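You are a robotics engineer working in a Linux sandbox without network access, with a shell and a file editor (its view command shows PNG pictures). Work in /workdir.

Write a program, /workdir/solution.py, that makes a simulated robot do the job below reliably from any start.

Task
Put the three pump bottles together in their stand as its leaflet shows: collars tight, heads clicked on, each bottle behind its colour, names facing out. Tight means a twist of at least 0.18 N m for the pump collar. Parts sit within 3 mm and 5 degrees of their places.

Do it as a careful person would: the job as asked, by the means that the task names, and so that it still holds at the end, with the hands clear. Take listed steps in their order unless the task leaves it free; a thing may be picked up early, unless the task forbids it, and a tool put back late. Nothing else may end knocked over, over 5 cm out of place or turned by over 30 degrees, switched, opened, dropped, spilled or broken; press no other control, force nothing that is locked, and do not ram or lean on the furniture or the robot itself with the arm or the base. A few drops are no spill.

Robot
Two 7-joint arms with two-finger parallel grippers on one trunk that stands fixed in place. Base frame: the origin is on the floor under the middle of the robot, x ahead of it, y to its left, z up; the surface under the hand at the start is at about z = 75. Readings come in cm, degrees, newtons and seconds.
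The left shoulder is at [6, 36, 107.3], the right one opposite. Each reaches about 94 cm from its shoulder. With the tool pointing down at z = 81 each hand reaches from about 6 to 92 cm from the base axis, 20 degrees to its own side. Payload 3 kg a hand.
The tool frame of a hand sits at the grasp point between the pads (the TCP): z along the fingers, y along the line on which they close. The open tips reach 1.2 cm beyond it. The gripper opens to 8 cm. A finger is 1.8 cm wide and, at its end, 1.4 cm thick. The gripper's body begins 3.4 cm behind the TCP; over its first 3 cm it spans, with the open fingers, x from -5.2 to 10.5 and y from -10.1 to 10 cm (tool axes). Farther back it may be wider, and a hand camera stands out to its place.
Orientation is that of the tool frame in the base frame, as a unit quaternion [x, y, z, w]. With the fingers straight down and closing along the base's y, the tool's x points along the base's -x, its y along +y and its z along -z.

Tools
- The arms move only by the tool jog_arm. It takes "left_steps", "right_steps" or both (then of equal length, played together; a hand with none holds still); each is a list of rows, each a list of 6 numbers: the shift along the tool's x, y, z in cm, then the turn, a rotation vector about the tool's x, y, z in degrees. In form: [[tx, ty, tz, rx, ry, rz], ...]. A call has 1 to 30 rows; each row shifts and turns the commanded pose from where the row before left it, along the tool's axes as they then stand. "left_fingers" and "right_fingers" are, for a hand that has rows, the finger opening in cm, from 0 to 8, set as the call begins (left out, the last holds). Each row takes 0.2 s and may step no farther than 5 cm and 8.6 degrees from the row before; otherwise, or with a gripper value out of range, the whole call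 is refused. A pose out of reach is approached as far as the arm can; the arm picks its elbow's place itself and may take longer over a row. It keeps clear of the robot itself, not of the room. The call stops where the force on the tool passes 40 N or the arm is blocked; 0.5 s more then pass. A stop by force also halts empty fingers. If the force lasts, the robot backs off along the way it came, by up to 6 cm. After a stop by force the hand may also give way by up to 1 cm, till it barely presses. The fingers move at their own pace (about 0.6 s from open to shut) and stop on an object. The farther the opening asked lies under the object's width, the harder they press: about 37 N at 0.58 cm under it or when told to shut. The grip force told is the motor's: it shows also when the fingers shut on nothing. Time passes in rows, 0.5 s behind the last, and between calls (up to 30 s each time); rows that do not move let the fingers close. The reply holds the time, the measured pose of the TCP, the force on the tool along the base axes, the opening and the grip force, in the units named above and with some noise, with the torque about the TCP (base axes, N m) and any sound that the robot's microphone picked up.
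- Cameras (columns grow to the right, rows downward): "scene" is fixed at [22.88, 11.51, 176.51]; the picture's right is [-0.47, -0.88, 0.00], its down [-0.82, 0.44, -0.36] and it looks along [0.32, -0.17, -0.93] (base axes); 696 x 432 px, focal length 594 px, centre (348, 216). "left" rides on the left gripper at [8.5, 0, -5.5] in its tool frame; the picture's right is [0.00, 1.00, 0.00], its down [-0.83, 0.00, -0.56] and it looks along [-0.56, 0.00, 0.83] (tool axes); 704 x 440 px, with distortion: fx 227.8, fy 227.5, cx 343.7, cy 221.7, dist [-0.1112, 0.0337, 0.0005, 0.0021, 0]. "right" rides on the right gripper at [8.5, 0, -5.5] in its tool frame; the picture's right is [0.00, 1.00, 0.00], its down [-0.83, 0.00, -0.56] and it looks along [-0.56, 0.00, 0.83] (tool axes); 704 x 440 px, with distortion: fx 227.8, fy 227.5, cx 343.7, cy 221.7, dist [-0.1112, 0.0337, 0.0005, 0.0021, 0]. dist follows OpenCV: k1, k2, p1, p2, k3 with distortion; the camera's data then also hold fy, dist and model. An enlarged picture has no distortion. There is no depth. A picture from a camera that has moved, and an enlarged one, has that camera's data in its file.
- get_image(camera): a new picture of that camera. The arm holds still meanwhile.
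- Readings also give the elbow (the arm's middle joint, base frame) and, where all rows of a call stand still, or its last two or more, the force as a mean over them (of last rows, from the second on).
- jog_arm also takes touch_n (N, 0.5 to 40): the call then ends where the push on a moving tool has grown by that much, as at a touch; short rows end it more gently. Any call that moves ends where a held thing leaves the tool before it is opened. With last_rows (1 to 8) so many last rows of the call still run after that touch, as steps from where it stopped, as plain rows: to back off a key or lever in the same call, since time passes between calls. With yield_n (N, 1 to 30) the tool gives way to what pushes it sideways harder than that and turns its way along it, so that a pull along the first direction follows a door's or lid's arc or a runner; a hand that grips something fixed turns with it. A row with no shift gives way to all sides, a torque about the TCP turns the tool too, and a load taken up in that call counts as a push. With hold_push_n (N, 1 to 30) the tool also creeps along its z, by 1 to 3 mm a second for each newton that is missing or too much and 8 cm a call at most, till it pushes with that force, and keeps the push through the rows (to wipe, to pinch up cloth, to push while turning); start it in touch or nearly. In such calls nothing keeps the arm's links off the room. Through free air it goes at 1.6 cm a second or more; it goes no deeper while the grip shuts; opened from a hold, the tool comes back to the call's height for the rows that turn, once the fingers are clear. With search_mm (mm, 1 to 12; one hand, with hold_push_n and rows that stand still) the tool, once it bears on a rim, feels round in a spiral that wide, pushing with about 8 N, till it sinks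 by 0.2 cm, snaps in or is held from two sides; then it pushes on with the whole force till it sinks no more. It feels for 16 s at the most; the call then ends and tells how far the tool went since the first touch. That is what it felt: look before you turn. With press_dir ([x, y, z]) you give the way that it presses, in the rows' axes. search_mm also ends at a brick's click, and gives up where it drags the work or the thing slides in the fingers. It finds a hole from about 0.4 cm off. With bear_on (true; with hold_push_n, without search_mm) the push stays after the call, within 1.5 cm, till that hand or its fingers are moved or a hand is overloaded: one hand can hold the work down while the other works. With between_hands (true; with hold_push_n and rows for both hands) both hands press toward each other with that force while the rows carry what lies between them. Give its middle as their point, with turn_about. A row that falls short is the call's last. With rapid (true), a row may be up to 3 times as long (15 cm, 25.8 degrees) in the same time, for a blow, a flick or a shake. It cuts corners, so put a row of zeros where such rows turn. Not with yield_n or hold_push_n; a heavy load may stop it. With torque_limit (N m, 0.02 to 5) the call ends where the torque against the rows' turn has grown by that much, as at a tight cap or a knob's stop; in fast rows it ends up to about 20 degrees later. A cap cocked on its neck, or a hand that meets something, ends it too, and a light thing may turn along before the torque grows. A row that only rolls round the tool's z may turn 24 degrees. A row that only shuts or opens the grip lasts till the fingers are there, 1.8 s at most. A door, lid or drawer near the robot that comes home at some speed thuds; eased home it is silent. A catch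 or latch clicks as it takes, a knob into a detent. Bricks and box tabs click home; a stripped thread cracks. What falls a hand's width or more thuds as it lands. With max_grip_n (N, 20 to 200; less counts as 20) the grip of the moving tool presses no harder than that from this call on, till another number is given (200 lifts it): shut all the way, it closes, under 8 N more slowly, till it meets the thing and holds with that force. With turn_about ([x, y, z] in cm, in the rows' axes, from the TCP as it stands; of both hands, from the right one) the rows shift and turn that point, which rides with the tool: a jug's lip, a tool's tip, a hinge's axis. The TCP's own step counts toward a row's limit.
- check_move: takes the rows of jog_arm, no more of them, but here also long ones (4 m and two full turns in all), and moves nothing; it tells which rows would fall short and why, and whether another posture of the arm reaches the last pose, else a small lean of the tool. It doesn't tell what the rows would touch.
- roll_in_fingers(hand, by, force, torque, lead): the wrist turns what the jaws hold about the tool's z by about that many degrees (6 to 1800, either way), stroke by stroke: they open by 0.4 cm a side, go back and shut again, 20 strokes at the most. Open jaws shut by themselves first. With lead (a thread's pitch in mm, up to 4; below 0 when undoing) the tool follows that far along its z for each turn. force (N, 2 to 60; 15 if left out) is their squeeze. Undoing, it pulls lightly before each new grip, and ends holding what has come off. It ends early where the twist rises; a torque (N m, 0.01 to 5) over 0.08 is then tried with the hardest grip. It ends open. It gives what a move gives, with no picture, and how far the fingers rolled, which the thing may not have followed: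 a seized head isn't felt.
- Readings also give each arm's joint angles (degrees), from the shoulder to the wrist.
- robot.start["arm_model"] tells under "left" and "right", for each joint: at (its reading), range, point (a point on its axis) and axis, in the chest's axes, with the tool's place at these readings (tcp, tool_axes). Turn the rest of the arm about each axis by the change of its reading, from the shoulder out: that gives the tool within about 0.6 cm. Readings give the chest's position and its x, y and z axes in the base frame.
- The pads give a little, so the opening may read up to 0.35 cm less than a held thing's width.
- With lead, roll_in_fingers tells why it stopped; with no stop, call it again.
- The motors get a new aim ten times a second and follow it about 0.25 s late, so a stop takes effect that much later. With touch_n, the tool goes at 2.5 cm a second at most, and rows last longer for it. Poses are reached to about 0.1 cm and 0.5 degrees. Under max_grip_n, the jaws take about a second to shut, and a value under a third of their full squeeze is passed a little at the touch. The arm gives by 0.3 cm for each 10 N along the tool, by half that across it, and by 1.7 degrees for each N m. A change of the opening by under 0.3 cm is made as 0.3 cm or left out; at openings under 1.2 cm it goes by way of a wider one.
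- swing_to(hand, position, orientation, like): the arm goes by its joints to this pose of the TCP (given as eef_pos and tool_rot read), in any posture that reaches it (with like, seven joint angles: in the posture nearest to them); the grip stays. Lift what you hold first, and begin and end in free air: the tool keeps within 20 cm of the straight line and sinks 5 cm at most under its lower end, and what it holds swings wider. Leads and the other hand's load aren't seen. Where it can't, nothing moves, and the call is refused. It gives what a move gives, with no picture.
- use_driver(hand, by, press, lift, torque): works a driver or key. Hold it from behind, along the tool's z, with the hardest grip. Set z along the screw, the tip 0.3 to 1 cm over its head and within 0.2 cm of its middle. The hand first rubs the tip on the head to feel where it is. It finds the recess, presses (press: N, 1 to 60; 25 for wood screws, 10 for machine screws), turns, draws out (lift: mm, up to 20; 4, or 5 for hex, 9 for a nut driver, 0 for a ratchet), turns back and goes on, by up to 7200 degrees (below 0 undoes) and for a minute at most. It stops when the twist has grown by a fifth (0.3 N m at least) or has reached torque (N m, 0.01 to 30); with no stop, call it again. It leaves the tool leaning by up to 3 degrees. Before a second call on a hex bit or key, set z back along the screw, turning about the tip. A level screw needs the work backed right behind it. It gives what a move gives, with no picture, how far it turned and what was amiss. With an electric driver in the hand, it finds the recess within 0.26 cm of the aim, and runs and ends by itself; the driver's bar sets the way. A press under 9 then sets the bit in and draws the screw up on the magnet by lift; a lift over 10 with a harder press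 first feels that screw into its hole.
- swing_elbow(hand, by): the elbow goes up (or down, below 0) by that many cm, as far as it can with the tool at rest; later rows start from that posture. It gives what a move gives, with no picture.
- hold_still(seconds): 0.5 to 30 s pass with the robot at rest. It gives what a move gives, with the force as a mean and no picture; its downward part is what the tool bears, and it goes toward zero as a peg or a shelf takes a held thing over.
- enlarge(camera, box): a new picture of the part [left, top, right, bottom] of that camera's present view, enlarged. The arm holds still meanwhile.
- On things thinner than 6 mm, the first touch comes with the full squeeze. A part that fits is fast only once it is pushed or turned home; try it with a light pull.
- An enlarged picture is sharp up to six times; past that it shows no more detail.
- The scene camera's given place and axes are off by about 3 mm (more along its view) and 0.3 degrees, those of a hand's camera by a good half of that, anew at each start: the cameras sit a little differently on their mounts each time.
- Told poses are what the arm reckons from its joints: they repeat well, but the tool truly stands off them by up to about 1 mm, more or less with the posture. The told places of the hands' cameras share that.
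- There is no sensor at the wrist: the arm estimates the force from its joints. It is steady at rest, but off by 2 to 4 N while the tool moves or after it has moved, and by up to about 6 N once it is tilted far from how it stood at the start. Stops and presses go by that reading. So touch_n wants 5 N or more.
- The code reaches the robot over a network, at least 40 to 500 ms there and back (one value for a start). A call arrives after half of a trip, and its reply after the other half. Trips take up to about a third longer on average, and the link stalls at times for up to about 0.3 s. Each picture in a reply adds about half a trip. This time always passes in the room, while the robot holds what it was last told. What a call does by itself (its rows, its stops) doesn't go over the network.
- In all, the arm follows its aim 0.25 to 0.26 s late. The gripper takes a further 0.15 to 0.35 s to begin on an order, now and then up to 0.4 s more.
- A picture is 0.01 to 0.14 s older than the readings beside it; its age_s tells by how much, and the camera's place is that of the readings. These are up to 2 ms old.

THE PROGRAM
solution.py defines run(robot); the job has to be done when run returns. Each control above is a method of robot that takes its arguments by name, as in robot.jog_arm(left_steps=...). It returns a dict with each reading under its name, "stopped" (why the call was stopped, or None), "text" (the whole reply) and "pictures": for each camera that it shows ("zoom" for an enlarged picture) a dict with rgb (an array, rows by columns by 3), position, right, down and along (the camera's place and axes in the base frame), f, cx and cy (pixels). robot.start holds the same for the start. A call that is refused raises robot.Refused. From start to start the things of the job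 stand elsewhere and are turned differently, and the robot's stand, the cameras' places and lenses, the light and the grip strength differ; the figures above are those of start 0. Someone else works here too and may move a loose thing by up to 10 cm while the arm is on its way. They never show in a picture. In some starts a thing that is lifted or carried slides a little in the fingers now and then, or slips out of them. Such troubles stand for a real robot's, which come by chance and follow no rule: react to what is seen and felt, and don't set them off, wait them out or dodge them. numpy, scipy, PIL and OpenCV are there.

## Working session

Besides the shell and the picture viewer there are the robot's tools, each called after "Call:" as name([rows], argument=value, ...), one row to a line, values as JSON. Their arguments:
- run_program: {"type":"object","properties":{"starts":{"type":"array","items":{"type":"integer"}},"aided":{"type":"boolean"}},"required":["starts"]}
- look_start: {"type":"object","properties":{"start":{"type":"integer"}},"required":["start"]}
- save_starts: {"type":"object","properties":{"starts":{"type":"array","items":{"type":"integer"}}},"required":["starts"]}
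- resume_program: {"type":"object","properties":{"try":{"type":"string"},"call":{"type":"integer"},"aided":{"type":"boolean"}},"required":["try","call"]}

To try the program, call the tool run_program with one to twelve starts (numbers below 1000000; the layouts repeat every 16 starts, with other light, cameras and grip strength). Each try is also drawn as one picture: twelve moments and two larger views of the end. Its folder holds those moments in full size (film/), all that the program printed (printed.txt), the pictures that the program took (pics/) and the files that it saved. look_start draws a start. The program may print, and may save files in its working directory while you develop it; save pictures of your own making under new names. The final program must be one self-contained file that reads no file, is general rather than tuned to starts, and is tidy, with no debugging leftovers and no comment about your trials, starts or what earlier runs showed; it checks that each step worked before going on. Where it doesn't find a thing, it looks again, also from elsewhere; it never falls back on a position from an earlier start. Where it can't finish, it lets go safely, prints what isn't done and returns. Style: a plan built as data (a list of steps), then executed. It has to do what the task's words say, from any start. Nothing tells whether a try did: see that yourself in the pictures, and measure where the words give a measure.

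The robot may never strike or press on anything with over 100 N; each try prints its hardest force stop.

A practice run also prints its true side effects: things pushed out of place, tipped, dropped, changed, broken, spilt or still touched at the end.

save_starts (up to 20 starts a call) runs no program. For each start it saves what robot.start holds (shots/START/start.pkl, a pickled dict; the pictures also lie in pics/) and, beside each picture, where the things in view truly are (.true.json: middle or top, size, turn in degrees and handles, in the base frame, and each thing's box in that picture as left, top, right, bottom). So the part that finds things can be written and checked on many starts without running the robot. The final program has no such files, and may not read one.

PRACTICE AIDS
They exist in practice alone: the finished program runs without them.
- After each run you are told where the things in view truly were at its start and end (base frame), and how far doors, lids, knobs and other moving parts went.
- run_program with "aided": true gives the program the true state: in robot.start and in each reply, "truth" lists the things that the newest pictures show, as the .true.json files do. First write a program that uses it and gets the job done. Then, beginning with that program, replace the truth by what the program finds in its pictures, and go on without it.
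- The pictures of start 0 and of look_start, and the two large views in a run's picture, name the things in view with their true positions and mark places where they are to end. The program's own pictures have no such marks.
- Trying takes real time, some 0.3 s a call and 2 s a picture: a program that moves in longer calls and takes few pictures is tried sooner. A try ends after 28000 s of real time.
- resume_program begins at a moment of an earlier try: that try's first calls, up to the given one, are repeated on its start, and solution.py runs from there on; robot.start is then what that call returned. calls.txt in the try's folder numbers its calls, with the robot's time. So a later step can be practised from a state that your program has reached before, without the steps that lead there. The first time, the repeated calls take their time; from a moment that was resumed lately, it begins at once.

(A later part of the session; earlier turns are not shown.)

View /workdir/v/scenes0.png

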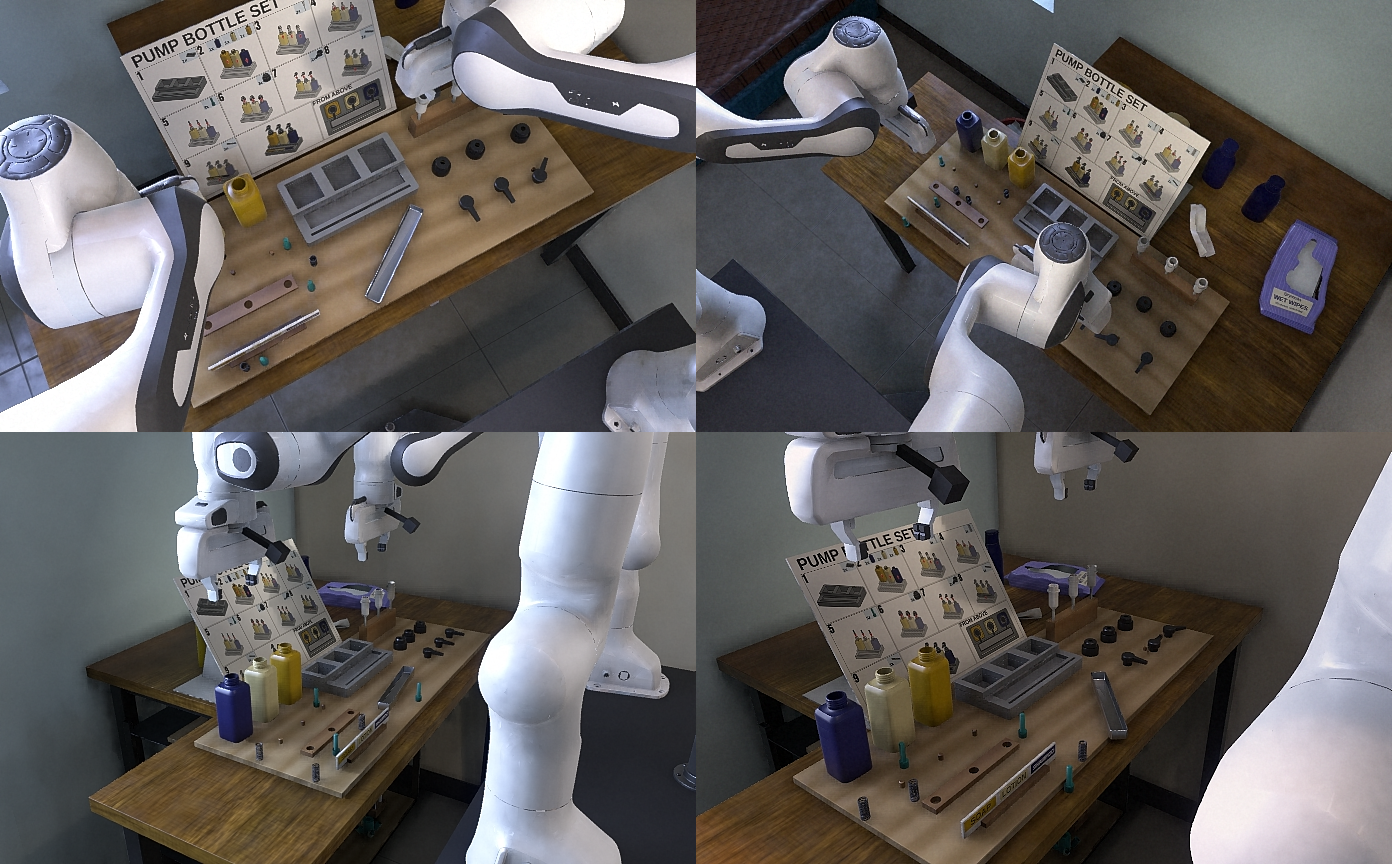

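View /workdir/v/scenes1.png

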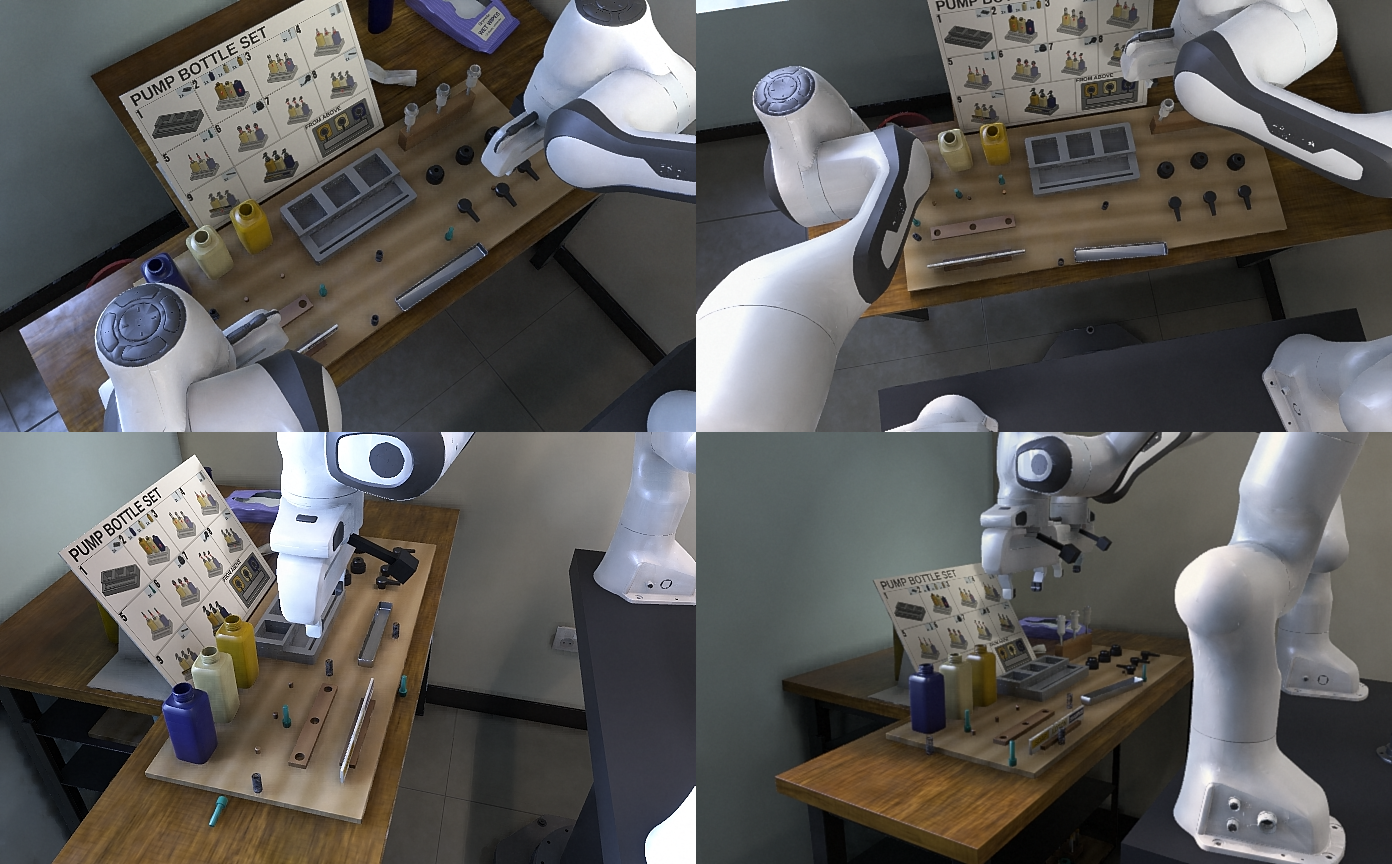

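View /workdir/v/scenes2.png

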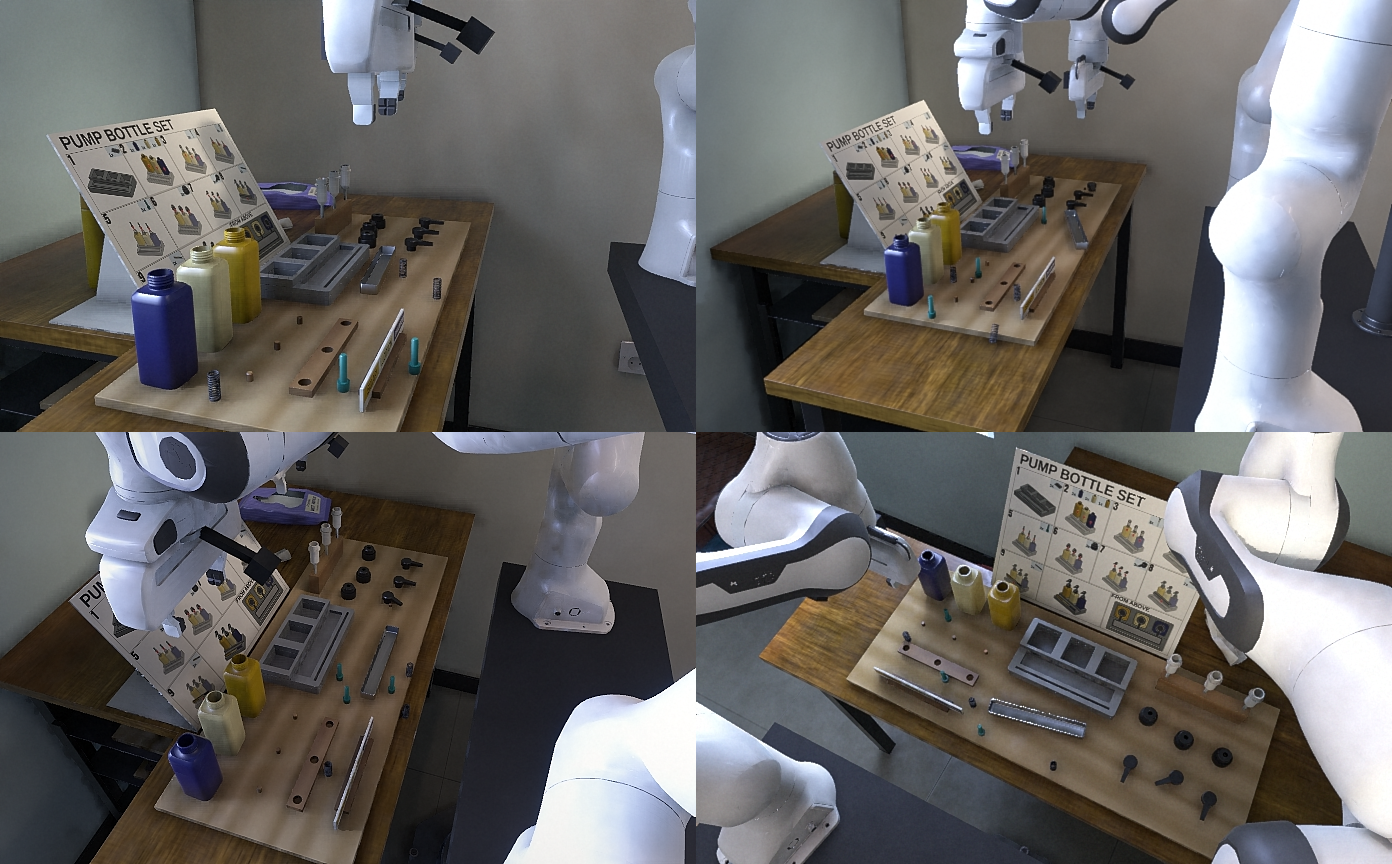

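View /workdir/v/scenes3.png

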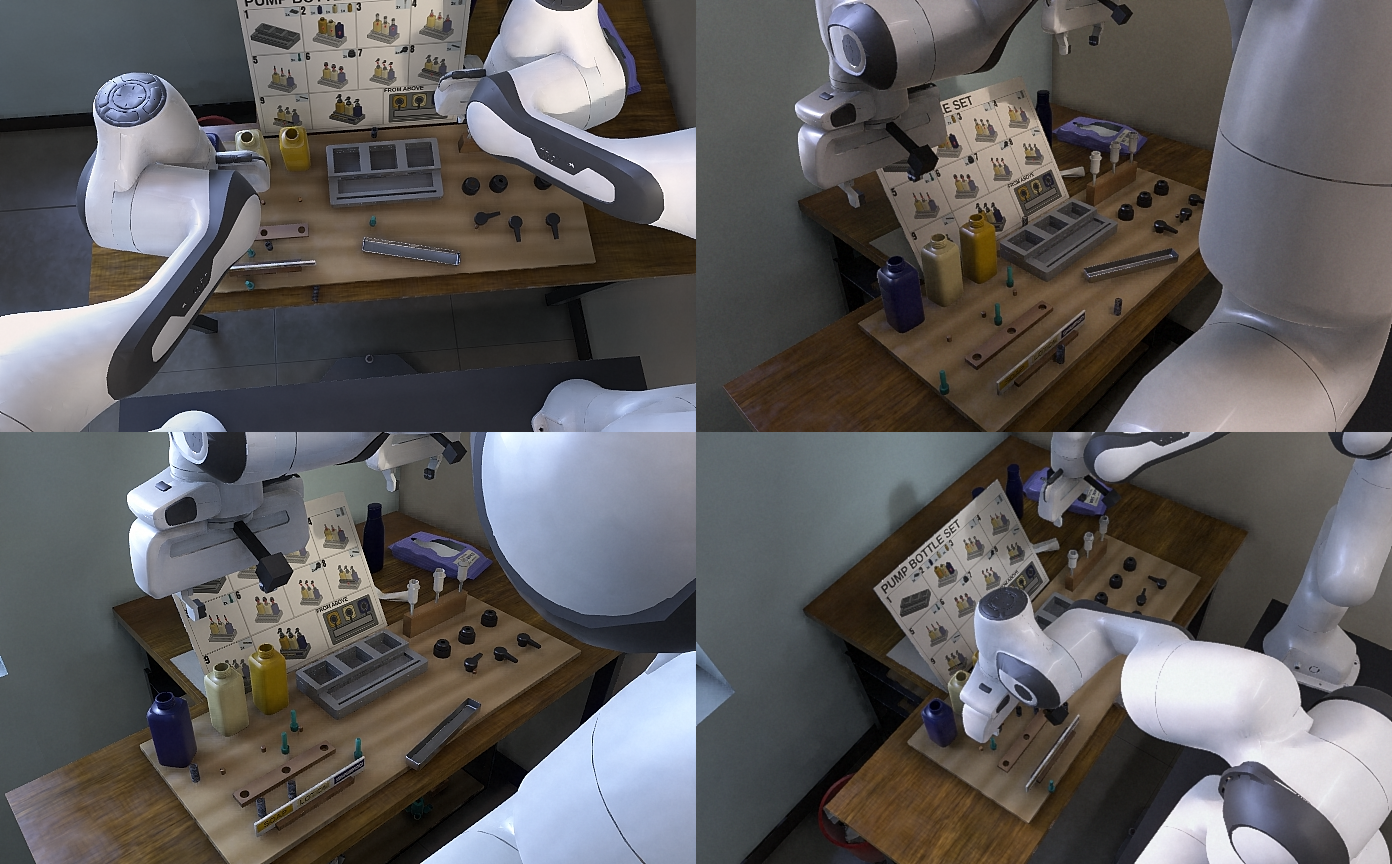

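```bash
cd /workdir; python3 - <<'E'
import pickle, json
for s in range(16):
    d=pickle.load(open(f'shots/{s}/start.pkl','rb'))
    seen={}
    for c in ['scene','right','left']:
        t=json.load(open(f'shots/{s}/pics/000_{c}.true.json'))
        for x in t['things']: seen[(x['name'],tuple(x['centre']))]=x
    print('==',s,'L',d['left_eef_pos'],'R',d['right_eef_pos'],'chest',d['chest position'])
    by={}
    for (n,c),x in seen.items(): by.setdefault(n,[]).append(f"{c[0]},{c[1]},{c[2]}/y{x['yaw']:.0f}"+(f"/T{x['tilt']}" if x['tilt'] else ''))
    for n in by: print('  ',n,' | '.join(by[n]))
E
```

```text
== 0 L [55.72, 23.94, 104.71] R [56.34, -24.12, 108.53] chest [0.01, -0.0, 107.32]
   refill bottle 66.0,8.5,82.4/y-90 | 66.0,16.9,82.4/y-86 | 65.5,26.5,82.4/y-82
   pump chamber 66.0,-26.5,82.5/y-90 | 66.0,-34.0,82.5/y-90 | 66.0,-41.5,82.5/y-90
   pump spring 51.9,2.8,77.7/y-165 | 41.2,20.8,77.7/y23 | 60.6,16.4,77.7/y20
   pump piston 56.8,5.5,78.3/y-48 | 40.6,17.7,78.3/y-146 | 48.1,5.2,78.3/y-31
   drip tray 46.5,-10.5,77.0/y-54
   name strip 43.5,16.0,77.6/y-90
   pump collar 57.0,-26.5,77.6/y-90
   pump head 47.1,-26.5,77.2/y-90
== 1 L [55.49, 21.78, 109.21] R [51.0, -22.47, 100.93] chest [0.01, 0.01, 107.29]
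   refill bottle 76.0,8.5,82.4/y-90 | 76.0,16.9,82.4/y-86 | 76.0,25.3,82.4/y-93
   pump chamber 76.0,-26.5,82.5/y-90 | 76.0,-34.0,82.5/y-90 | 76.0,-41.5,82.5/y-90
   pump spring 62.5,14.3,77.7/y2 | 62.6,18.4,77.7/y-52 | 69.7,8.3,77.7/y-75
   pump piston 66.2,26.8,78.3/y-59 | 48.8,22.5,77.1/y159 | 57.1,19.8,78.3/y34
   drip tray 54.1,-5.6,77.0/y-60
   name strip 53.5,16.0,77.6/y-90
   pump collar 67.0,-26.5,77.6/y-90
   pump head 57.1,-26.5,77.2/y-90
== 2 L [57.6, 31.56, 106.63] R [55.13, -13.86, 103.19] chest [0.0, -0.0, 107.31]
   refill bottle 61.0,13.5,82.4/y-90 | 61.0,21.9,82.4/y-86 | 61.0,30.3,82.4/y-93
   pump chamber 61.0,-21.5,82.5/y-90 | 61.0,-29.0,82.5/y-90 | 61.0,-36.5,82.5/y-90
   pump spring 41.4,16.6,77.7/y-12 | 52.2,34.6,77.7/y128 | 40.1,35.1,77.7/y-55
   pump piston 41.1,26.8,78.3/y110 | 36.4,0.7,78.3/y-17 | 53.8,13.3,78.3/y70
   drip tray 42.3,-1.3,77.0/y98
   name strip 38.5,21.0,77.6/y-90
   pump collar 51.8,-23.3,77.6/y-93
   pump head 42.1,-21.5,77.2/y-90
== 3 L [53.92, 27.67, 111.45] R [58.46, -17.24, 109.54] chest [-0.01, 0.03, 107.31]
   refill bottle 66.0,13.5,82.4/y-90 | 66.0,21.9,82.4/y-86 | 66.0,30.3,82.4/y-93
   pump chamber 66.0,-21.5,82.5/y-90 | 66.0,-29.0,82.5/y-90 | 66.0,-36.5,82.5/y-90
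   pump spring 56.3,35.4,77.7/y-175 | 39.9,9.1,77.7/y-2 | 53.7,29.3,77.7/y-38
   pump piston 50.6,9.5,78.3/y105 | 60.1,25.3,78.3/y126 | 38.5,14.8,77.1/y-13
   drip tray 44.0,-5.6,77.0/y-50
   name strip 43.5,21.0,77.6/y-90
   pump collar 57.0,-21.5,77.6/y-90
   pump head 47.1,-21.5,77.2/y-90
== 4 L [50.15, 20.88, 103.97] R [52.64, -33.81, 102.83] chest [-0.01, 0.0, 107.3]
   refill bottle 76.0,3.5,82.4/y-90 | 76.0,11.9,82.4/y-86 | 76.0,20.3,82.4/y-93
   pump chamber 76.0,-31.5,82.5/y-90 | 76.0,-39.0,82.5/y-90 | 76.0,-46.5,82.5/y-90
   pump spring 59.7,-12.5,77.7/y164 | 67.6,16.9,77.7/y-114 | 50.7,-4.8,77.7/y-32
   pump piston 55.6,-25.4,78.3/y140 | 65.9,25.8,78.3/y122 | 60.2,-0.6,78.3/y-98
   drip tray 50.2,-19.3,77.0/y-91
   name strip 53.5,11.0,77.6/y-90
   pump collar 67.0,-31.5,77.6/y-90
   pump head 57.1,-31.5,77.2/y-90
== 5 L [51.51, 38.85, 101.1] R [55.9, -12.43, 109.68] chest [-0.02, -0.01, 107.28]
   refill bottle 61.0,18.5,82.4/y-90 | 61.0,26.9,82.4/y-86 | 59.7,35.7,82.4/y-77
   pump chamber 61.0,-16.5,82.5/y-90 | 61.0,-24.0,82.5/y-90 | 61.0,-31.5,82.5/y-90
   pump spring 45.3,-2.0,77.7/y24 | 35.1,9.2,77.7/y-136 | 45.1,37.6,77.7/y168
   pump piston 52.9,28.0,78.3/y-66 | 48.3,37.5,78.3/y13 | 54.4,18.6,78.3/y-4
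   drip tray 35.2,-3.3,77.0/y-95
   name strip 38.5,26.0,77.6/y-90
   pump collar 51.1,-16.4,77.6/y-36
   pump head 42.1,-16.5,77.2/y-90
== 6 L [57.21, 28.75, 101.12] R [64.86, -16.22, 101.98] chest [-0.01, 0.0, 107.29]
   refill bottle 76.0,18.5,82.4/y-90 | 76.0,26.9,82.4/y-86 | 76.0,35.3,82.4/y-93
   pump chamber 76.0,-16.5,82.5/y-90 | 76.0,-24.0,82.5/y-90 | 76.0,-31.5,82.5/y-90
   pump spring 61.6,13.8,77.7/y-60 | 52.4,0.3,77.7/y-175 | 64.5,39.9,77.7/y-99
   pump piston 68.7,44.2,75.6/y-25/T95 | 48.5,14.6,77.1/y1 | 64.7,27.2,78.3/y-143
   drip tray 56.0,1.0,77.0/y-90
   name strip 53.5,26.0,77.6/y-90
   pump collar 67.0,-16.5,77.6/y-90
   pump head 57.1,-16.5,77.2/y-90
== 7 L [46.47, 24.87, 102.48] R [57.08, -12.5, 101.31] chest [-0.01, -0.0, 107.3]
   refill bottle 61.0,18.5,82.4/y-90 | 61.0,26.9,82.4/y-86 | 61.0,35.3,82.4/y-93
   pump chamber 61.0,-16.5,82.5/y-90 | 61.0,-24.0,82.5/y-90 | 61.0,-31.5,82.5/y-90
   pump spring 43.5,12.1,77.7/y3 | 36.2,29.0,77.7/y-73 | 55.2,41.9,76.5/y6
   pump piston 36.7,-12.6,78.3/y24 | 53.9,32.8,78.3/y-123 | 39.0,40.5,78.3/y5
   drip tray 39.2,-0.4,77.0/y-104
   name strip 38.5,26.0,77.6/y-90
   pump collar 52.0,-16.5,77.6/y-90
   pump head 43.0,-17.0,77.2/y83
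== 8 L [49.05, 18.58, 105.91] R [56.1, -20.01, 104.89] chest [0.03, -0.01, 107.3]
   refill bottle 71.0,8.5,82.4/y-90 | 71.0,16.9,82.4/y-86 | 71.0,25.3,82.4/y-93
   pump chamber 71.0,-26.5,82.5/y-90 | 71.0,-34.0,82.5/y-90 | 71.0,-41.5,82.5/y-90
   pump spring 52.2,-12.5,77.7/y-170 | 45.6,-5.3,77.7/y37 | 63.9,27.8,77.7/y42
   pump piston 75.2,-4.9,78.3/y146 | 44.9,16.7,78.3/y88 | 51.5,22.4,78.3/y129
   drip tray 56.3,-13.0,77.0/y-86
   name strip 48.5,16.0,77.6/y-90
   pump collar 62.0,-26.5,77.6/y-90
   pump head 52.1,-26.5,77.2/y-90
== 9 L [50.4, 12.63, 109.04] R [45.04, -30.42, 102.3] chest [-0.01, -0.0, 107.29]
   refill bottle 66.0,3.5,82.4/y-90 | 66.0,11.9,82.4/y-86 | 66.0,20.3,82.4/y-93
   pump chamber 66.0,-31.5,82.5/y-90 | 66.0,-39.0,82.5/y-90 | 66.0,-46.5,82.5/y-90
   pump spring 60.6,11.8,77.7/y10 | 46.4,26.5,76.6/y-32/T29 | 46.6,14.5,77.7/y-153
   pump piston 52.3,-20.7,78.3/y130 | 56.7,8.7,78.3/y-166 | 58.7,24.6,78.3/y-74
   drip tray 43.9,-18.1,77.0/y113
   name strip 43.5,11.0,77.6/y-90
   pump collar 57.0,-31.5,77.6/y-90
   pump head 47.1,-31.5,77.2/y-90
== 10 L [51.97, 24.9, 111.72] R [58.98, -19.88, 104.57] chest [0.0, -0.0, 107.3]
   refill bottle 56.0,13.5,82.4/y-90 | 56.0,21.9,82.4/y-86 | 56.0,30.3,82.4/y-93
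   pump chamber 56.0,-21.5,82.5/y-90 | 56.0,-29.0,82.5/y-90 | 56.0,-36.5,82.5/y-90
   pump spring 30.0,-2.8,77.7/y-59 | 28.5,6.2,76.5/y129 | 37.6,22.3,77.7/y112
   pump piston 42.4,2.3,78.3/y74 | 39.4,7.1,78.3/y-103 | 32.2,2.3,78.3/y173
   drip tray 36.0,-4.0,77.0/y-90
   name strip 33.5,21.0,77.6/y-90
   pump collar 48.5,-22.2,77.6/y-16
   pump head 38.3,-22.2,77.2/y-117
== 11 L [41.29, 33.52, 103.92] R [62.76, -17.43, 107.65] chest [-0.01, -0.01, 107.3]
   refill bottle 56.0,18.5,82.4/y-90 | 56.0,26.9,82.4/y-86 | 56.0,35.3,82.4/y-93
   pump chamber 56.0,-16.5,82.5/y-90 | 56.0,-24.0,82.5/y-90 | 56.0,-31.5,82.5/y-90
   pump spring 31.7,-4.1,77.7/y21 | 42.5,34.4,77.7/y-64 | 35.9,15.2,77.7/y-95
   pump piston 31.7,11.0,78.3/y134 | 38.1,22.8,78.3/y135 | 50.4,29.4,78.3/y180
   drip tray 38.6,2.7,77.0/y100
   name strip 33.5,26.0,77.6/y-90
   pump collar 48.5,-16.3,77.6/y-99
   pump head 37.1,-16.5,77.2/y-90
== 12 L [44.69, 25.28, 103.77] R [55.31, -19.97, 102.17] chest [0.01, 0.02, 107.29]
   refill bottle 61.0,13.5,82.4/y-90 | 61.0,21.9,82.4/y-86 | 61.0,30.3,82.4/y-93
   pump chamber 61.0,-21.5,82.5/y-90 | 61.0,-29.0,82.5/y-90 | 61.0,-36.5,82.5/y-90
   pump spring 32.9,11.5,75.6/y78/T90 | 42.5,20.0,77.7/y-59 | 65.3,-2.9,77.7/y90
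   pump piston 41.5,23.6,78.3/y-75 | 45.9,-0.8,78.3/y132 | 35.1,23.9,78.3/y-24
   drip tray 39.3,-7.7,77.0/y77
   name strip 38.5,21.0,77.6/y-90
   pump collar 52.0,-21.5,77.6/y-90
   pump head 45.1,-23.6,77.2/y12
== 13 L [59.2, 30.55, 102.7] R [65.66, -20.51, 111.57] chest [-0.0, -0.02, 107.3]
   refill bottle 61.0,13.5,82.4/y-90 | 61.0,21.9,82.4/y-86 | 61.0,30.3,82.4/y-93
   pump chamber 61.0,-21.5,82.5/y-90 | 61.0,-29.0,82.5/y-90 | 61.0,-36.5,82.5/y-90
   pump spring 65.1,-3.2,77.7/y73 | 35.6,5.5,77.7/y75 | 36.0,20.1,77.7/y-66
   pump piston 49.0,20.6,78.3/y-130 | 54.4,12.3,78.3/y-154 | 44.7,35.5,78.3/y-123
   drip tray 40.7,-6.6,77.0/y-118
   name strip 38.5,21.0,77.6/y-90
   pump collar 52.0,-21.5,77.6/y-90
   pump head 42.1,-21.5,77.2/y-90
== 14 L [48.89, 31.8, 111.32] R [68.03, -16.31, 109.3] chest [-0.02, -0.0, 107.3]
   refill bottle 66.0,18.5,82.4/y-90 | 66.0,26.9,82.4/y-86 | 64.9,37.2,82.4/y41
   pump chamber 66.0,-16.5,82.5/y-90 | 66.0,-24.0,82.5/y-90 | 66.0,-31.5,82.5/y-90
   pump spring 46.3,33.2,77.7/y137 | 46.2,27.9,77.7/y-78 | 58.5,37.4,77.7/y-2
   pump piston 57.9,19.2,78.3/y-34 | 45.9,15.2,78.3/y94 | 54.5,23.4,78.3/y0
   drip tray 40.4,0.8,77.0/y-81
   name strip 43.5,26.0,77.6/y-90
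   pump collar 57.0,-16.5,77.6/y-90
   pump head 50.0,-18.0,77.2/y10
== 15 L [43.02, 28.03, 101.35] R [59.39, -16.78, 106.88] chest [-0.01, 0.01, 107.31]
   refill bottle 61.0,13.5,82.4/y-90 | 61.0,21.9,82.4/y-86 | 61.0,30.3,82.4/y-93
   pump chamber 61.0,-21.5,82.5/y-90 | 61.0,-29.0,82.5/y-90 | 61.0,-36.5,82.5/y-90
   pump spring 42.3,10.5,77.7/y-41 | 50.3,17.0,77.7/y-123 | 47.5,14.4,77.7/y-88
   pump piston 34.6,27.8,78.3/y40 | 50.1,26.7,78.3/y-47 | 50.6,12.8,78.3/y-140
   drip tray 33.4,-6.6,76.6/y-87/T26
   name strip 38.5,21.0,77.6/y-90
   pump collar 52.0,-21.5,77.6/y-90
   pump head 41.9,-20.2,77.2/y179
```

```bash
cd /workdir; cat > solution.py <<'E'
def run(robot):
    for box in ([120,0,400,240],[120,50,260,137],[230,10,370,97],[150,100,290,187],[250,50,390,137],[170,140,310,227],[280,80,400,155],[270,130,430,270]):
        r=robot.enlarge(camera="scene",box=box)
        z=r["pictures"]["zoom"]
        print({k:(v if k!='rgb' else v.shape) for k,v in z.items()})
    print(r["text"])
    print(r.keys())
E
```

```text
(no output)
```

Call:
run_program(starts=[4], aided=true)

```text
start 4: the program ran to its end; ended at 3 s after 8 calls; force stops 0; side effects: none; picture: runs/002_start4/film.png
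truly, at the start (base frame, cm): refill bottle middle [76.0, 3.5, 82.4], turned -90.0 degrees; pump chamber middle [76.0, -31.5, 82.5], turned -90.0 degrees; pump spring middle [59.7, -12.5, 77.7], turned 164.0 degrees; pump piston middle [55.6, -25.4, 78.3], turned 140.0 degrees; refill bottle middle [76.0, 11.9, 82.4], turned -86.0 degrees; pump chamber middle [76.0, -39.0, 82.5], turned -90.0 degrees; pump spring middle [67.6, 16.9, 77.7], turned -114.0 degrees; pump piston middle [65.9, 25.8, 78.3], turned 122.0 degrees; refill bottle middle [76.0, 20.3, 82.4], turned -93.0 degrees; pump chamber middle [76.0, -46.5, 82.5], turned -90.0 degrees; pump spring middle [50.7, -4.8, 77.7], turned -32.0 degrees; pump piston middle [60.2, -0.6, 78.3], turned -98.0 degrees; drip tray middle [50.2, -19.3, 77.0], turned -91.0 degrees; name strip middle [53.5, 11.0, 77.6], turned -90.0 degrees; pump collar middle [67.0, -31.5, 77.6], turned -90.0 degrees; pump head middle [57.1, -31.5, 77.2], turned -90.0 degrees
truly, at the end (base frame, cm): refill bottle middle [76.0, 3.5, 82.4], turned -90.0 degrees; pump chamber middle [76.0, -31.5, 82.5], turned -90.0 degrees; pump spring middle [59.7, -12.5, 77.7], turned 164.0 degrees; pump piston middle [55.6, -25.4, 78.3], turned 140.0 degrees; refill bottle middle [76.0, 11.9, 82.4], turned -86.0 degrees; pump chamber middle [76.0, -39.0, 82.5], turned -90.0 degrees; pump spring middle [67.6, 16.9, 77.7], turned -114.0 degrees; pump piston middle [65.9, 25.8, 78.3], turned 122.0 degrees; refill bottle middle [76.0, 20.3, 82.4], turned -93.0 degrees; pump chamber middle [76.0, -46.5, 82.5], turned -90.0 degrees; pump spring middle [50.7, -4.8, 77.7], turned -32.0 degrees; pump piston middle [60.2, -0.6, 78.3], turned -98.0 degrees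; drip tray middle [50.2, -19.3, 77.0], turned -91.0 degrees; name strip middle [53.5, 11.0, 77.6], turned -90.0 degrees; pump collar middle [67.0, -31.5, 77.6], turned -90.0 degrees; pump head middle [57.1, -31.5, 77.2], turned -90.0 degrees
{'position': array([ 30.64,  15.01, 177.33]), 'right': array([-0.5844, -0.8115,  0.    ]), 'down': array([-0.7304,  0.526 , -0.4358]), 'along': array([ 0.3536, -0.2547, -0.9   ]), 'f': 1068.2, 'cx': 506.4, 'cy': 388.8, 'age_s': 0.13, 'rgb': (432, 696, 3)}
{'position': array([ 30.64,  15.01, 177.33]), 'right': array([-0.5844, -0.8115,  0.    ]), 'down': array([-0.7304,  0.526 , -0.4358]), 'along': array([ 0.3536, -0.2547, -0.9   ]), 'f': 2946.8, 'cx': 1132.6, 'cy': 824.3, 'age_s': 0.129, 'rgb': (432, 696, 3)}
{'position': array([ 30.64,  15.01, 177.33]), 'right': array([-0.5844, -0.8115,  0.    ]), 'down': array([-0.7304,  0.526 , -0.4358]), 'along': array([ 0.3536, -0.2547, -0.9   ]), 'f': 2946.8, 'cx': 586.3, 'cy': 1022.9, 'age_s': 0.134, 'rgb': (432, 696, 3)}
{'position': array([ 30.64,  15.01, 177.33]), 'right': array([-0.5844, -0.8115,  0.    ]), 'down': array([-0.7304,  0.526 , -0.4358]), 'along': array([ 0.3536, -0.2547, -0.9   ]), 'f': 2946.8, 'cx': 983.6, 'cy': 576.0, 'age_s': 0.103, 'rgb': (432, 696, 3)}
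{'position': array([ 30.64,  15.01, 177.33]), 'right': array([-0.5844, -0.8115,  0.    ]), 'down': array([-0.7304,  0.526 , -0.4358]), 'along': array([ 0.3536, -0.2547, -0.9   ]), 'f': 2946.8, 'cx': 487.0, 'cy': 824.3, 'age_s': 0.118, 'rgb': (432, 696, 3)}
{'position': array([ 30.64,  15.01, 177.33]), 'right': array([-0.5844, -0.8115,  0.    ]), 'down': array([-0.7304,  0.526 , -0.4358]), 'along': array([ 0.3536, -0.2547, -0.9   ]), 'f': 2946.8, 'cx': 884.3, 'cy': 377.4, 'age_s': 0.11, 'rgb': (432, 696, 3)}
{'position': array([ 30.64,  15.01, 177.33]), 'right': array([-0.5844, -0.8115,  0.    ]), 'down': array([-0.7304,  0.526 , -0.4358]), 'along': array([ 0.3536, -0.2547, -0.9   ]), 'f': 3418.3, 'cx': 394.1, 'cy': 783.4, 'age_s': 0.115, 'rgb': (432, 696, 3)}
{'position': array([ 30.64,  15.01, 177.33]), 'right': array([-0.5844, -0.8115,  0.    ]), 'down': array([-0.7304,  0.526 , -0.4358]), 'along': array([ 0.3536, -0.2547, -0.9   ]), 'f': 1831.2, 'cx': 341.8, 'cy': 265.4, 'age_s': 0.12, 'rgb': (432, 696, 3)}
3.09 times; it has an f, cx and cy of its own
dict_keys(['stopped', 'text', '3.09 times; it has an f, cx and cy of its own', 'truth', 'pictures'])
```

```bash
cd /workdir; ls -R runs/002_start4; cat runs/002_start4/calls.txt; python3 - <<'E'
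from PIL import Image
import glob
fs=sorted(glob.glob('runs/002_start4/pics/*zoom*.png'))
print(fs)
for g in range(2):
    im=Image.new('RGB',(696*2,432*2))
    for i in range(4):
        im.paste(Image.open(fs[g*4+i]),((i%2)*696,(i//2)*432))
    im.save(f'v/leaf{g}.png')
E
```

```text
runs/002_start4:
calls.txt
film
film.png
pics
printed.txt
solution.py

runs/002_start4/film:
00_0s.png
01_0s.png
02_0s.png
03_0s.png
04_0s.png
05_0s.png
06_3s.png
07_3s.png
08_3s.png
09_3s.png
10_3s.png
11_3s.png

runs/002_start4/pics:
000_left.json
000_left.png
000_right.json
000_right.png
000_scene.json
000_scene.png
001_zoom.json
001_zoom.png
002_zoom.json
002_zoom.png
003_zoom.json
003_zoom.png
004_zoom.json
004_zoom.png
005_zoom.json
005_zoom.png
006_zoom.json
006_zoom.png
007_zoom.json
007_zoom.png
008_zoom.json
008_zoom.png
1 0.2 s enlarge
2 0.6 s enlarge
3 0.9 s enlarge
4 1.3 s enlarge
5 1.6 s enlarge
6 2.0 s enlarge
7 2.4 s enlarge
8 2.8 s enlarge
['runs/002_start4/pics/001_zoom.png', 'runs/002_start4/pics/002_zoom.png', 'runs/002_start4/pics/003_zoom.png', 'runs/002_start4/pics/004_zoom.png', 'runs/002_start4/pics/005_zoom.png', 'runs/002_start4/pics/006_zoom.png', 'runs/002_start4/pics/007_zoom.png', 'runs/002_start4/pics/008_zoom.png']
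```

View /workdir/v/leaf0.png

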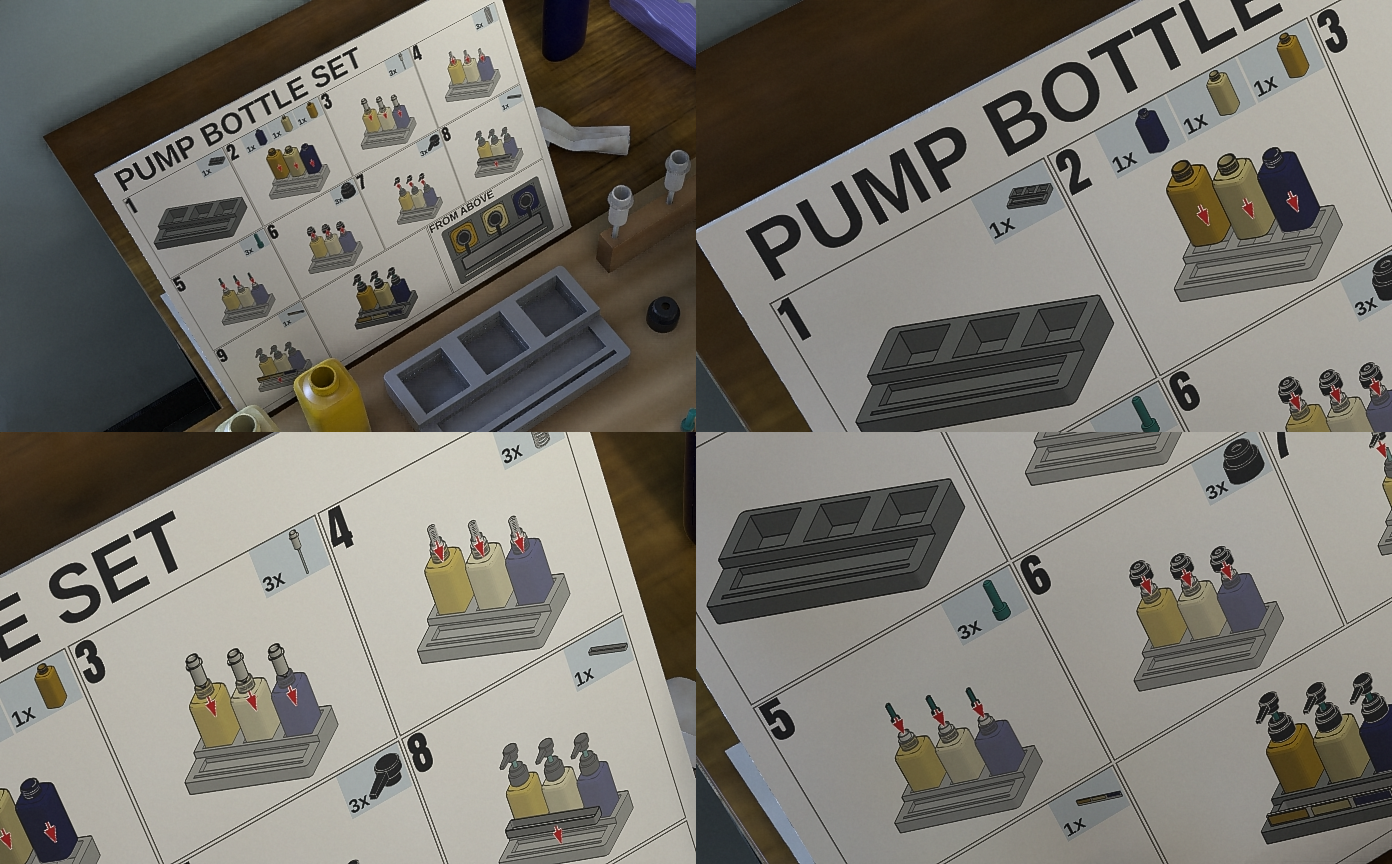

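View /workdir/v/leaf1.png

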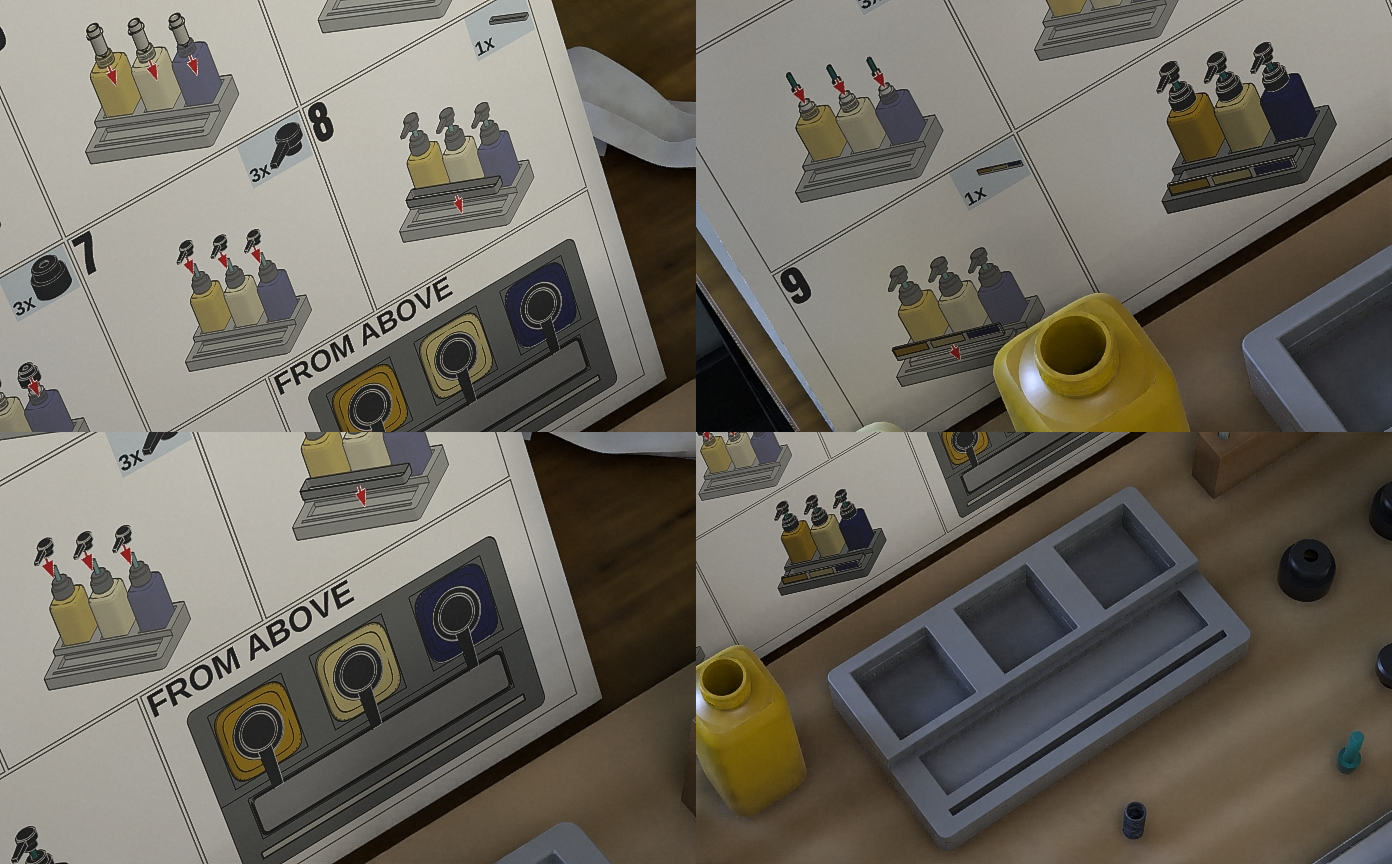

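View /workdir/runs/002_start4/film.png

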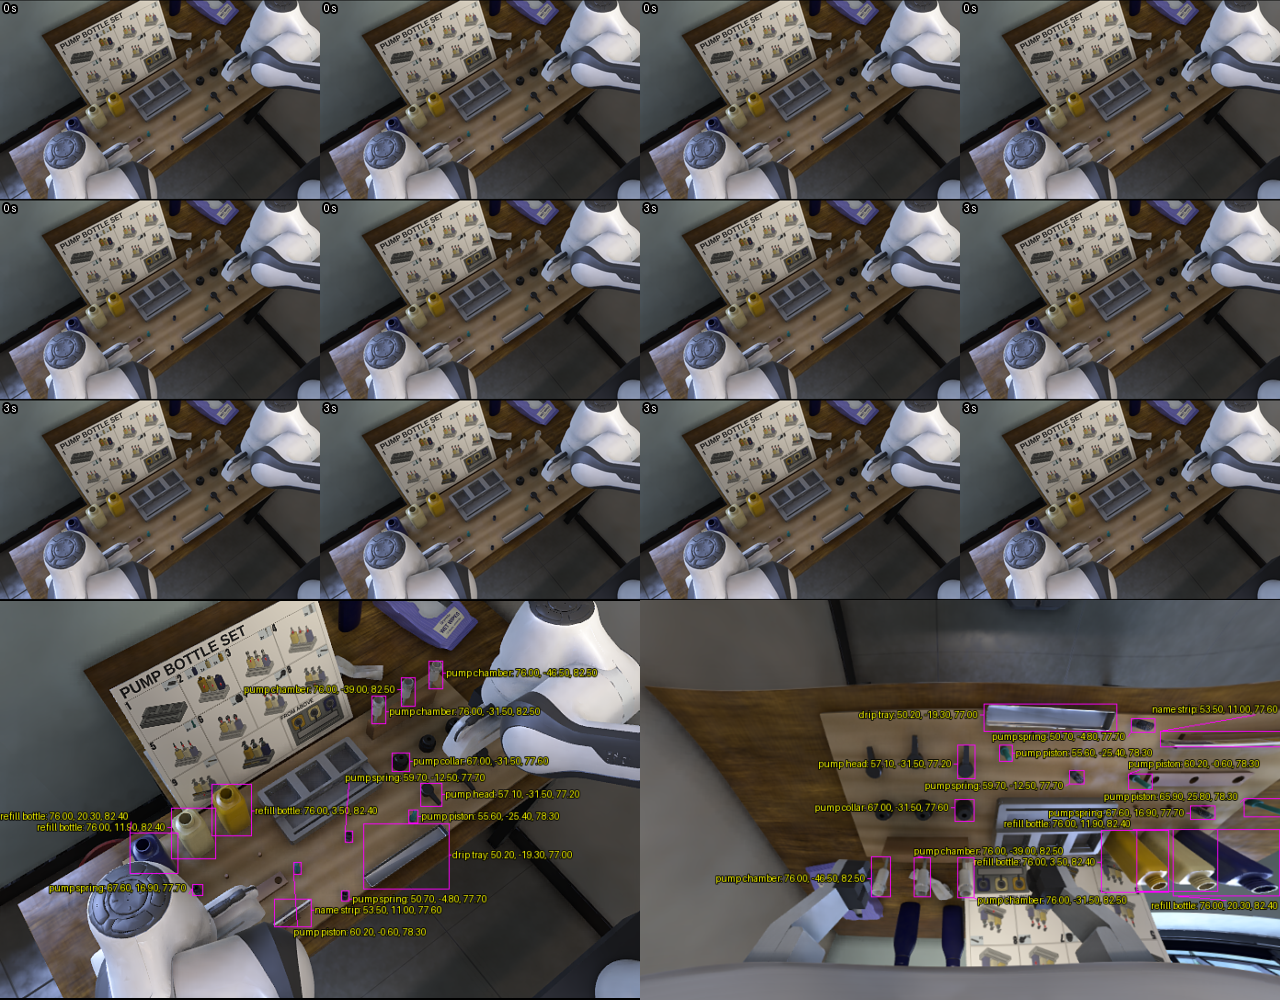

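```bash
cd /workdir; cat > solution.py <<'E'
def run(robot):
    for cx,cy in ((165,300),(215,370),(340,370),(400,350),(335,195),(395,235),(310,270),(400,275)):
        r=robot.enlarge(camera="scene",box=[cx-58,cy-36,cx+58,cy+36])
    print(r["truth"])
E
cat > mont.py <<'E'
import sys,glob
from PIL import Image, ImageDraw
def mont(fs,out,cols=2,scale=1.0):
    ims=[Image.open(f).convert('RGB') for f in fs]
    w=int(max(i.width for i in ims)*scale);h=int(max(i.height for i in ims)*scale)
    rows=(len(ims)+cols-1)//cols
    im=Image.new('RGB',(w*cols,h*rows))
    for k,(i,f) in enumerate(zip(ims,fs)):
        if scale!=1: i=i.resize((int(i.width*scale),int(i.height*scale)),Image.LANCZOS)
        im.paste(i,((k%cols)*w,(k//cols)*h))
        ImageDraw.Draw(im).text(((k%cols)*w+3,(k//cols)*h+3),f.split('/')[-1],fill=(255,255,0))
    im.save(out)
if __name__=='__main__':
    out=sys.argv[1];cols=int(sys.argv[2]);sc=float(sys.argv[3])
    mont(sys.argv[4:],out,cols,sc)
E
```

```text
(no output)
```

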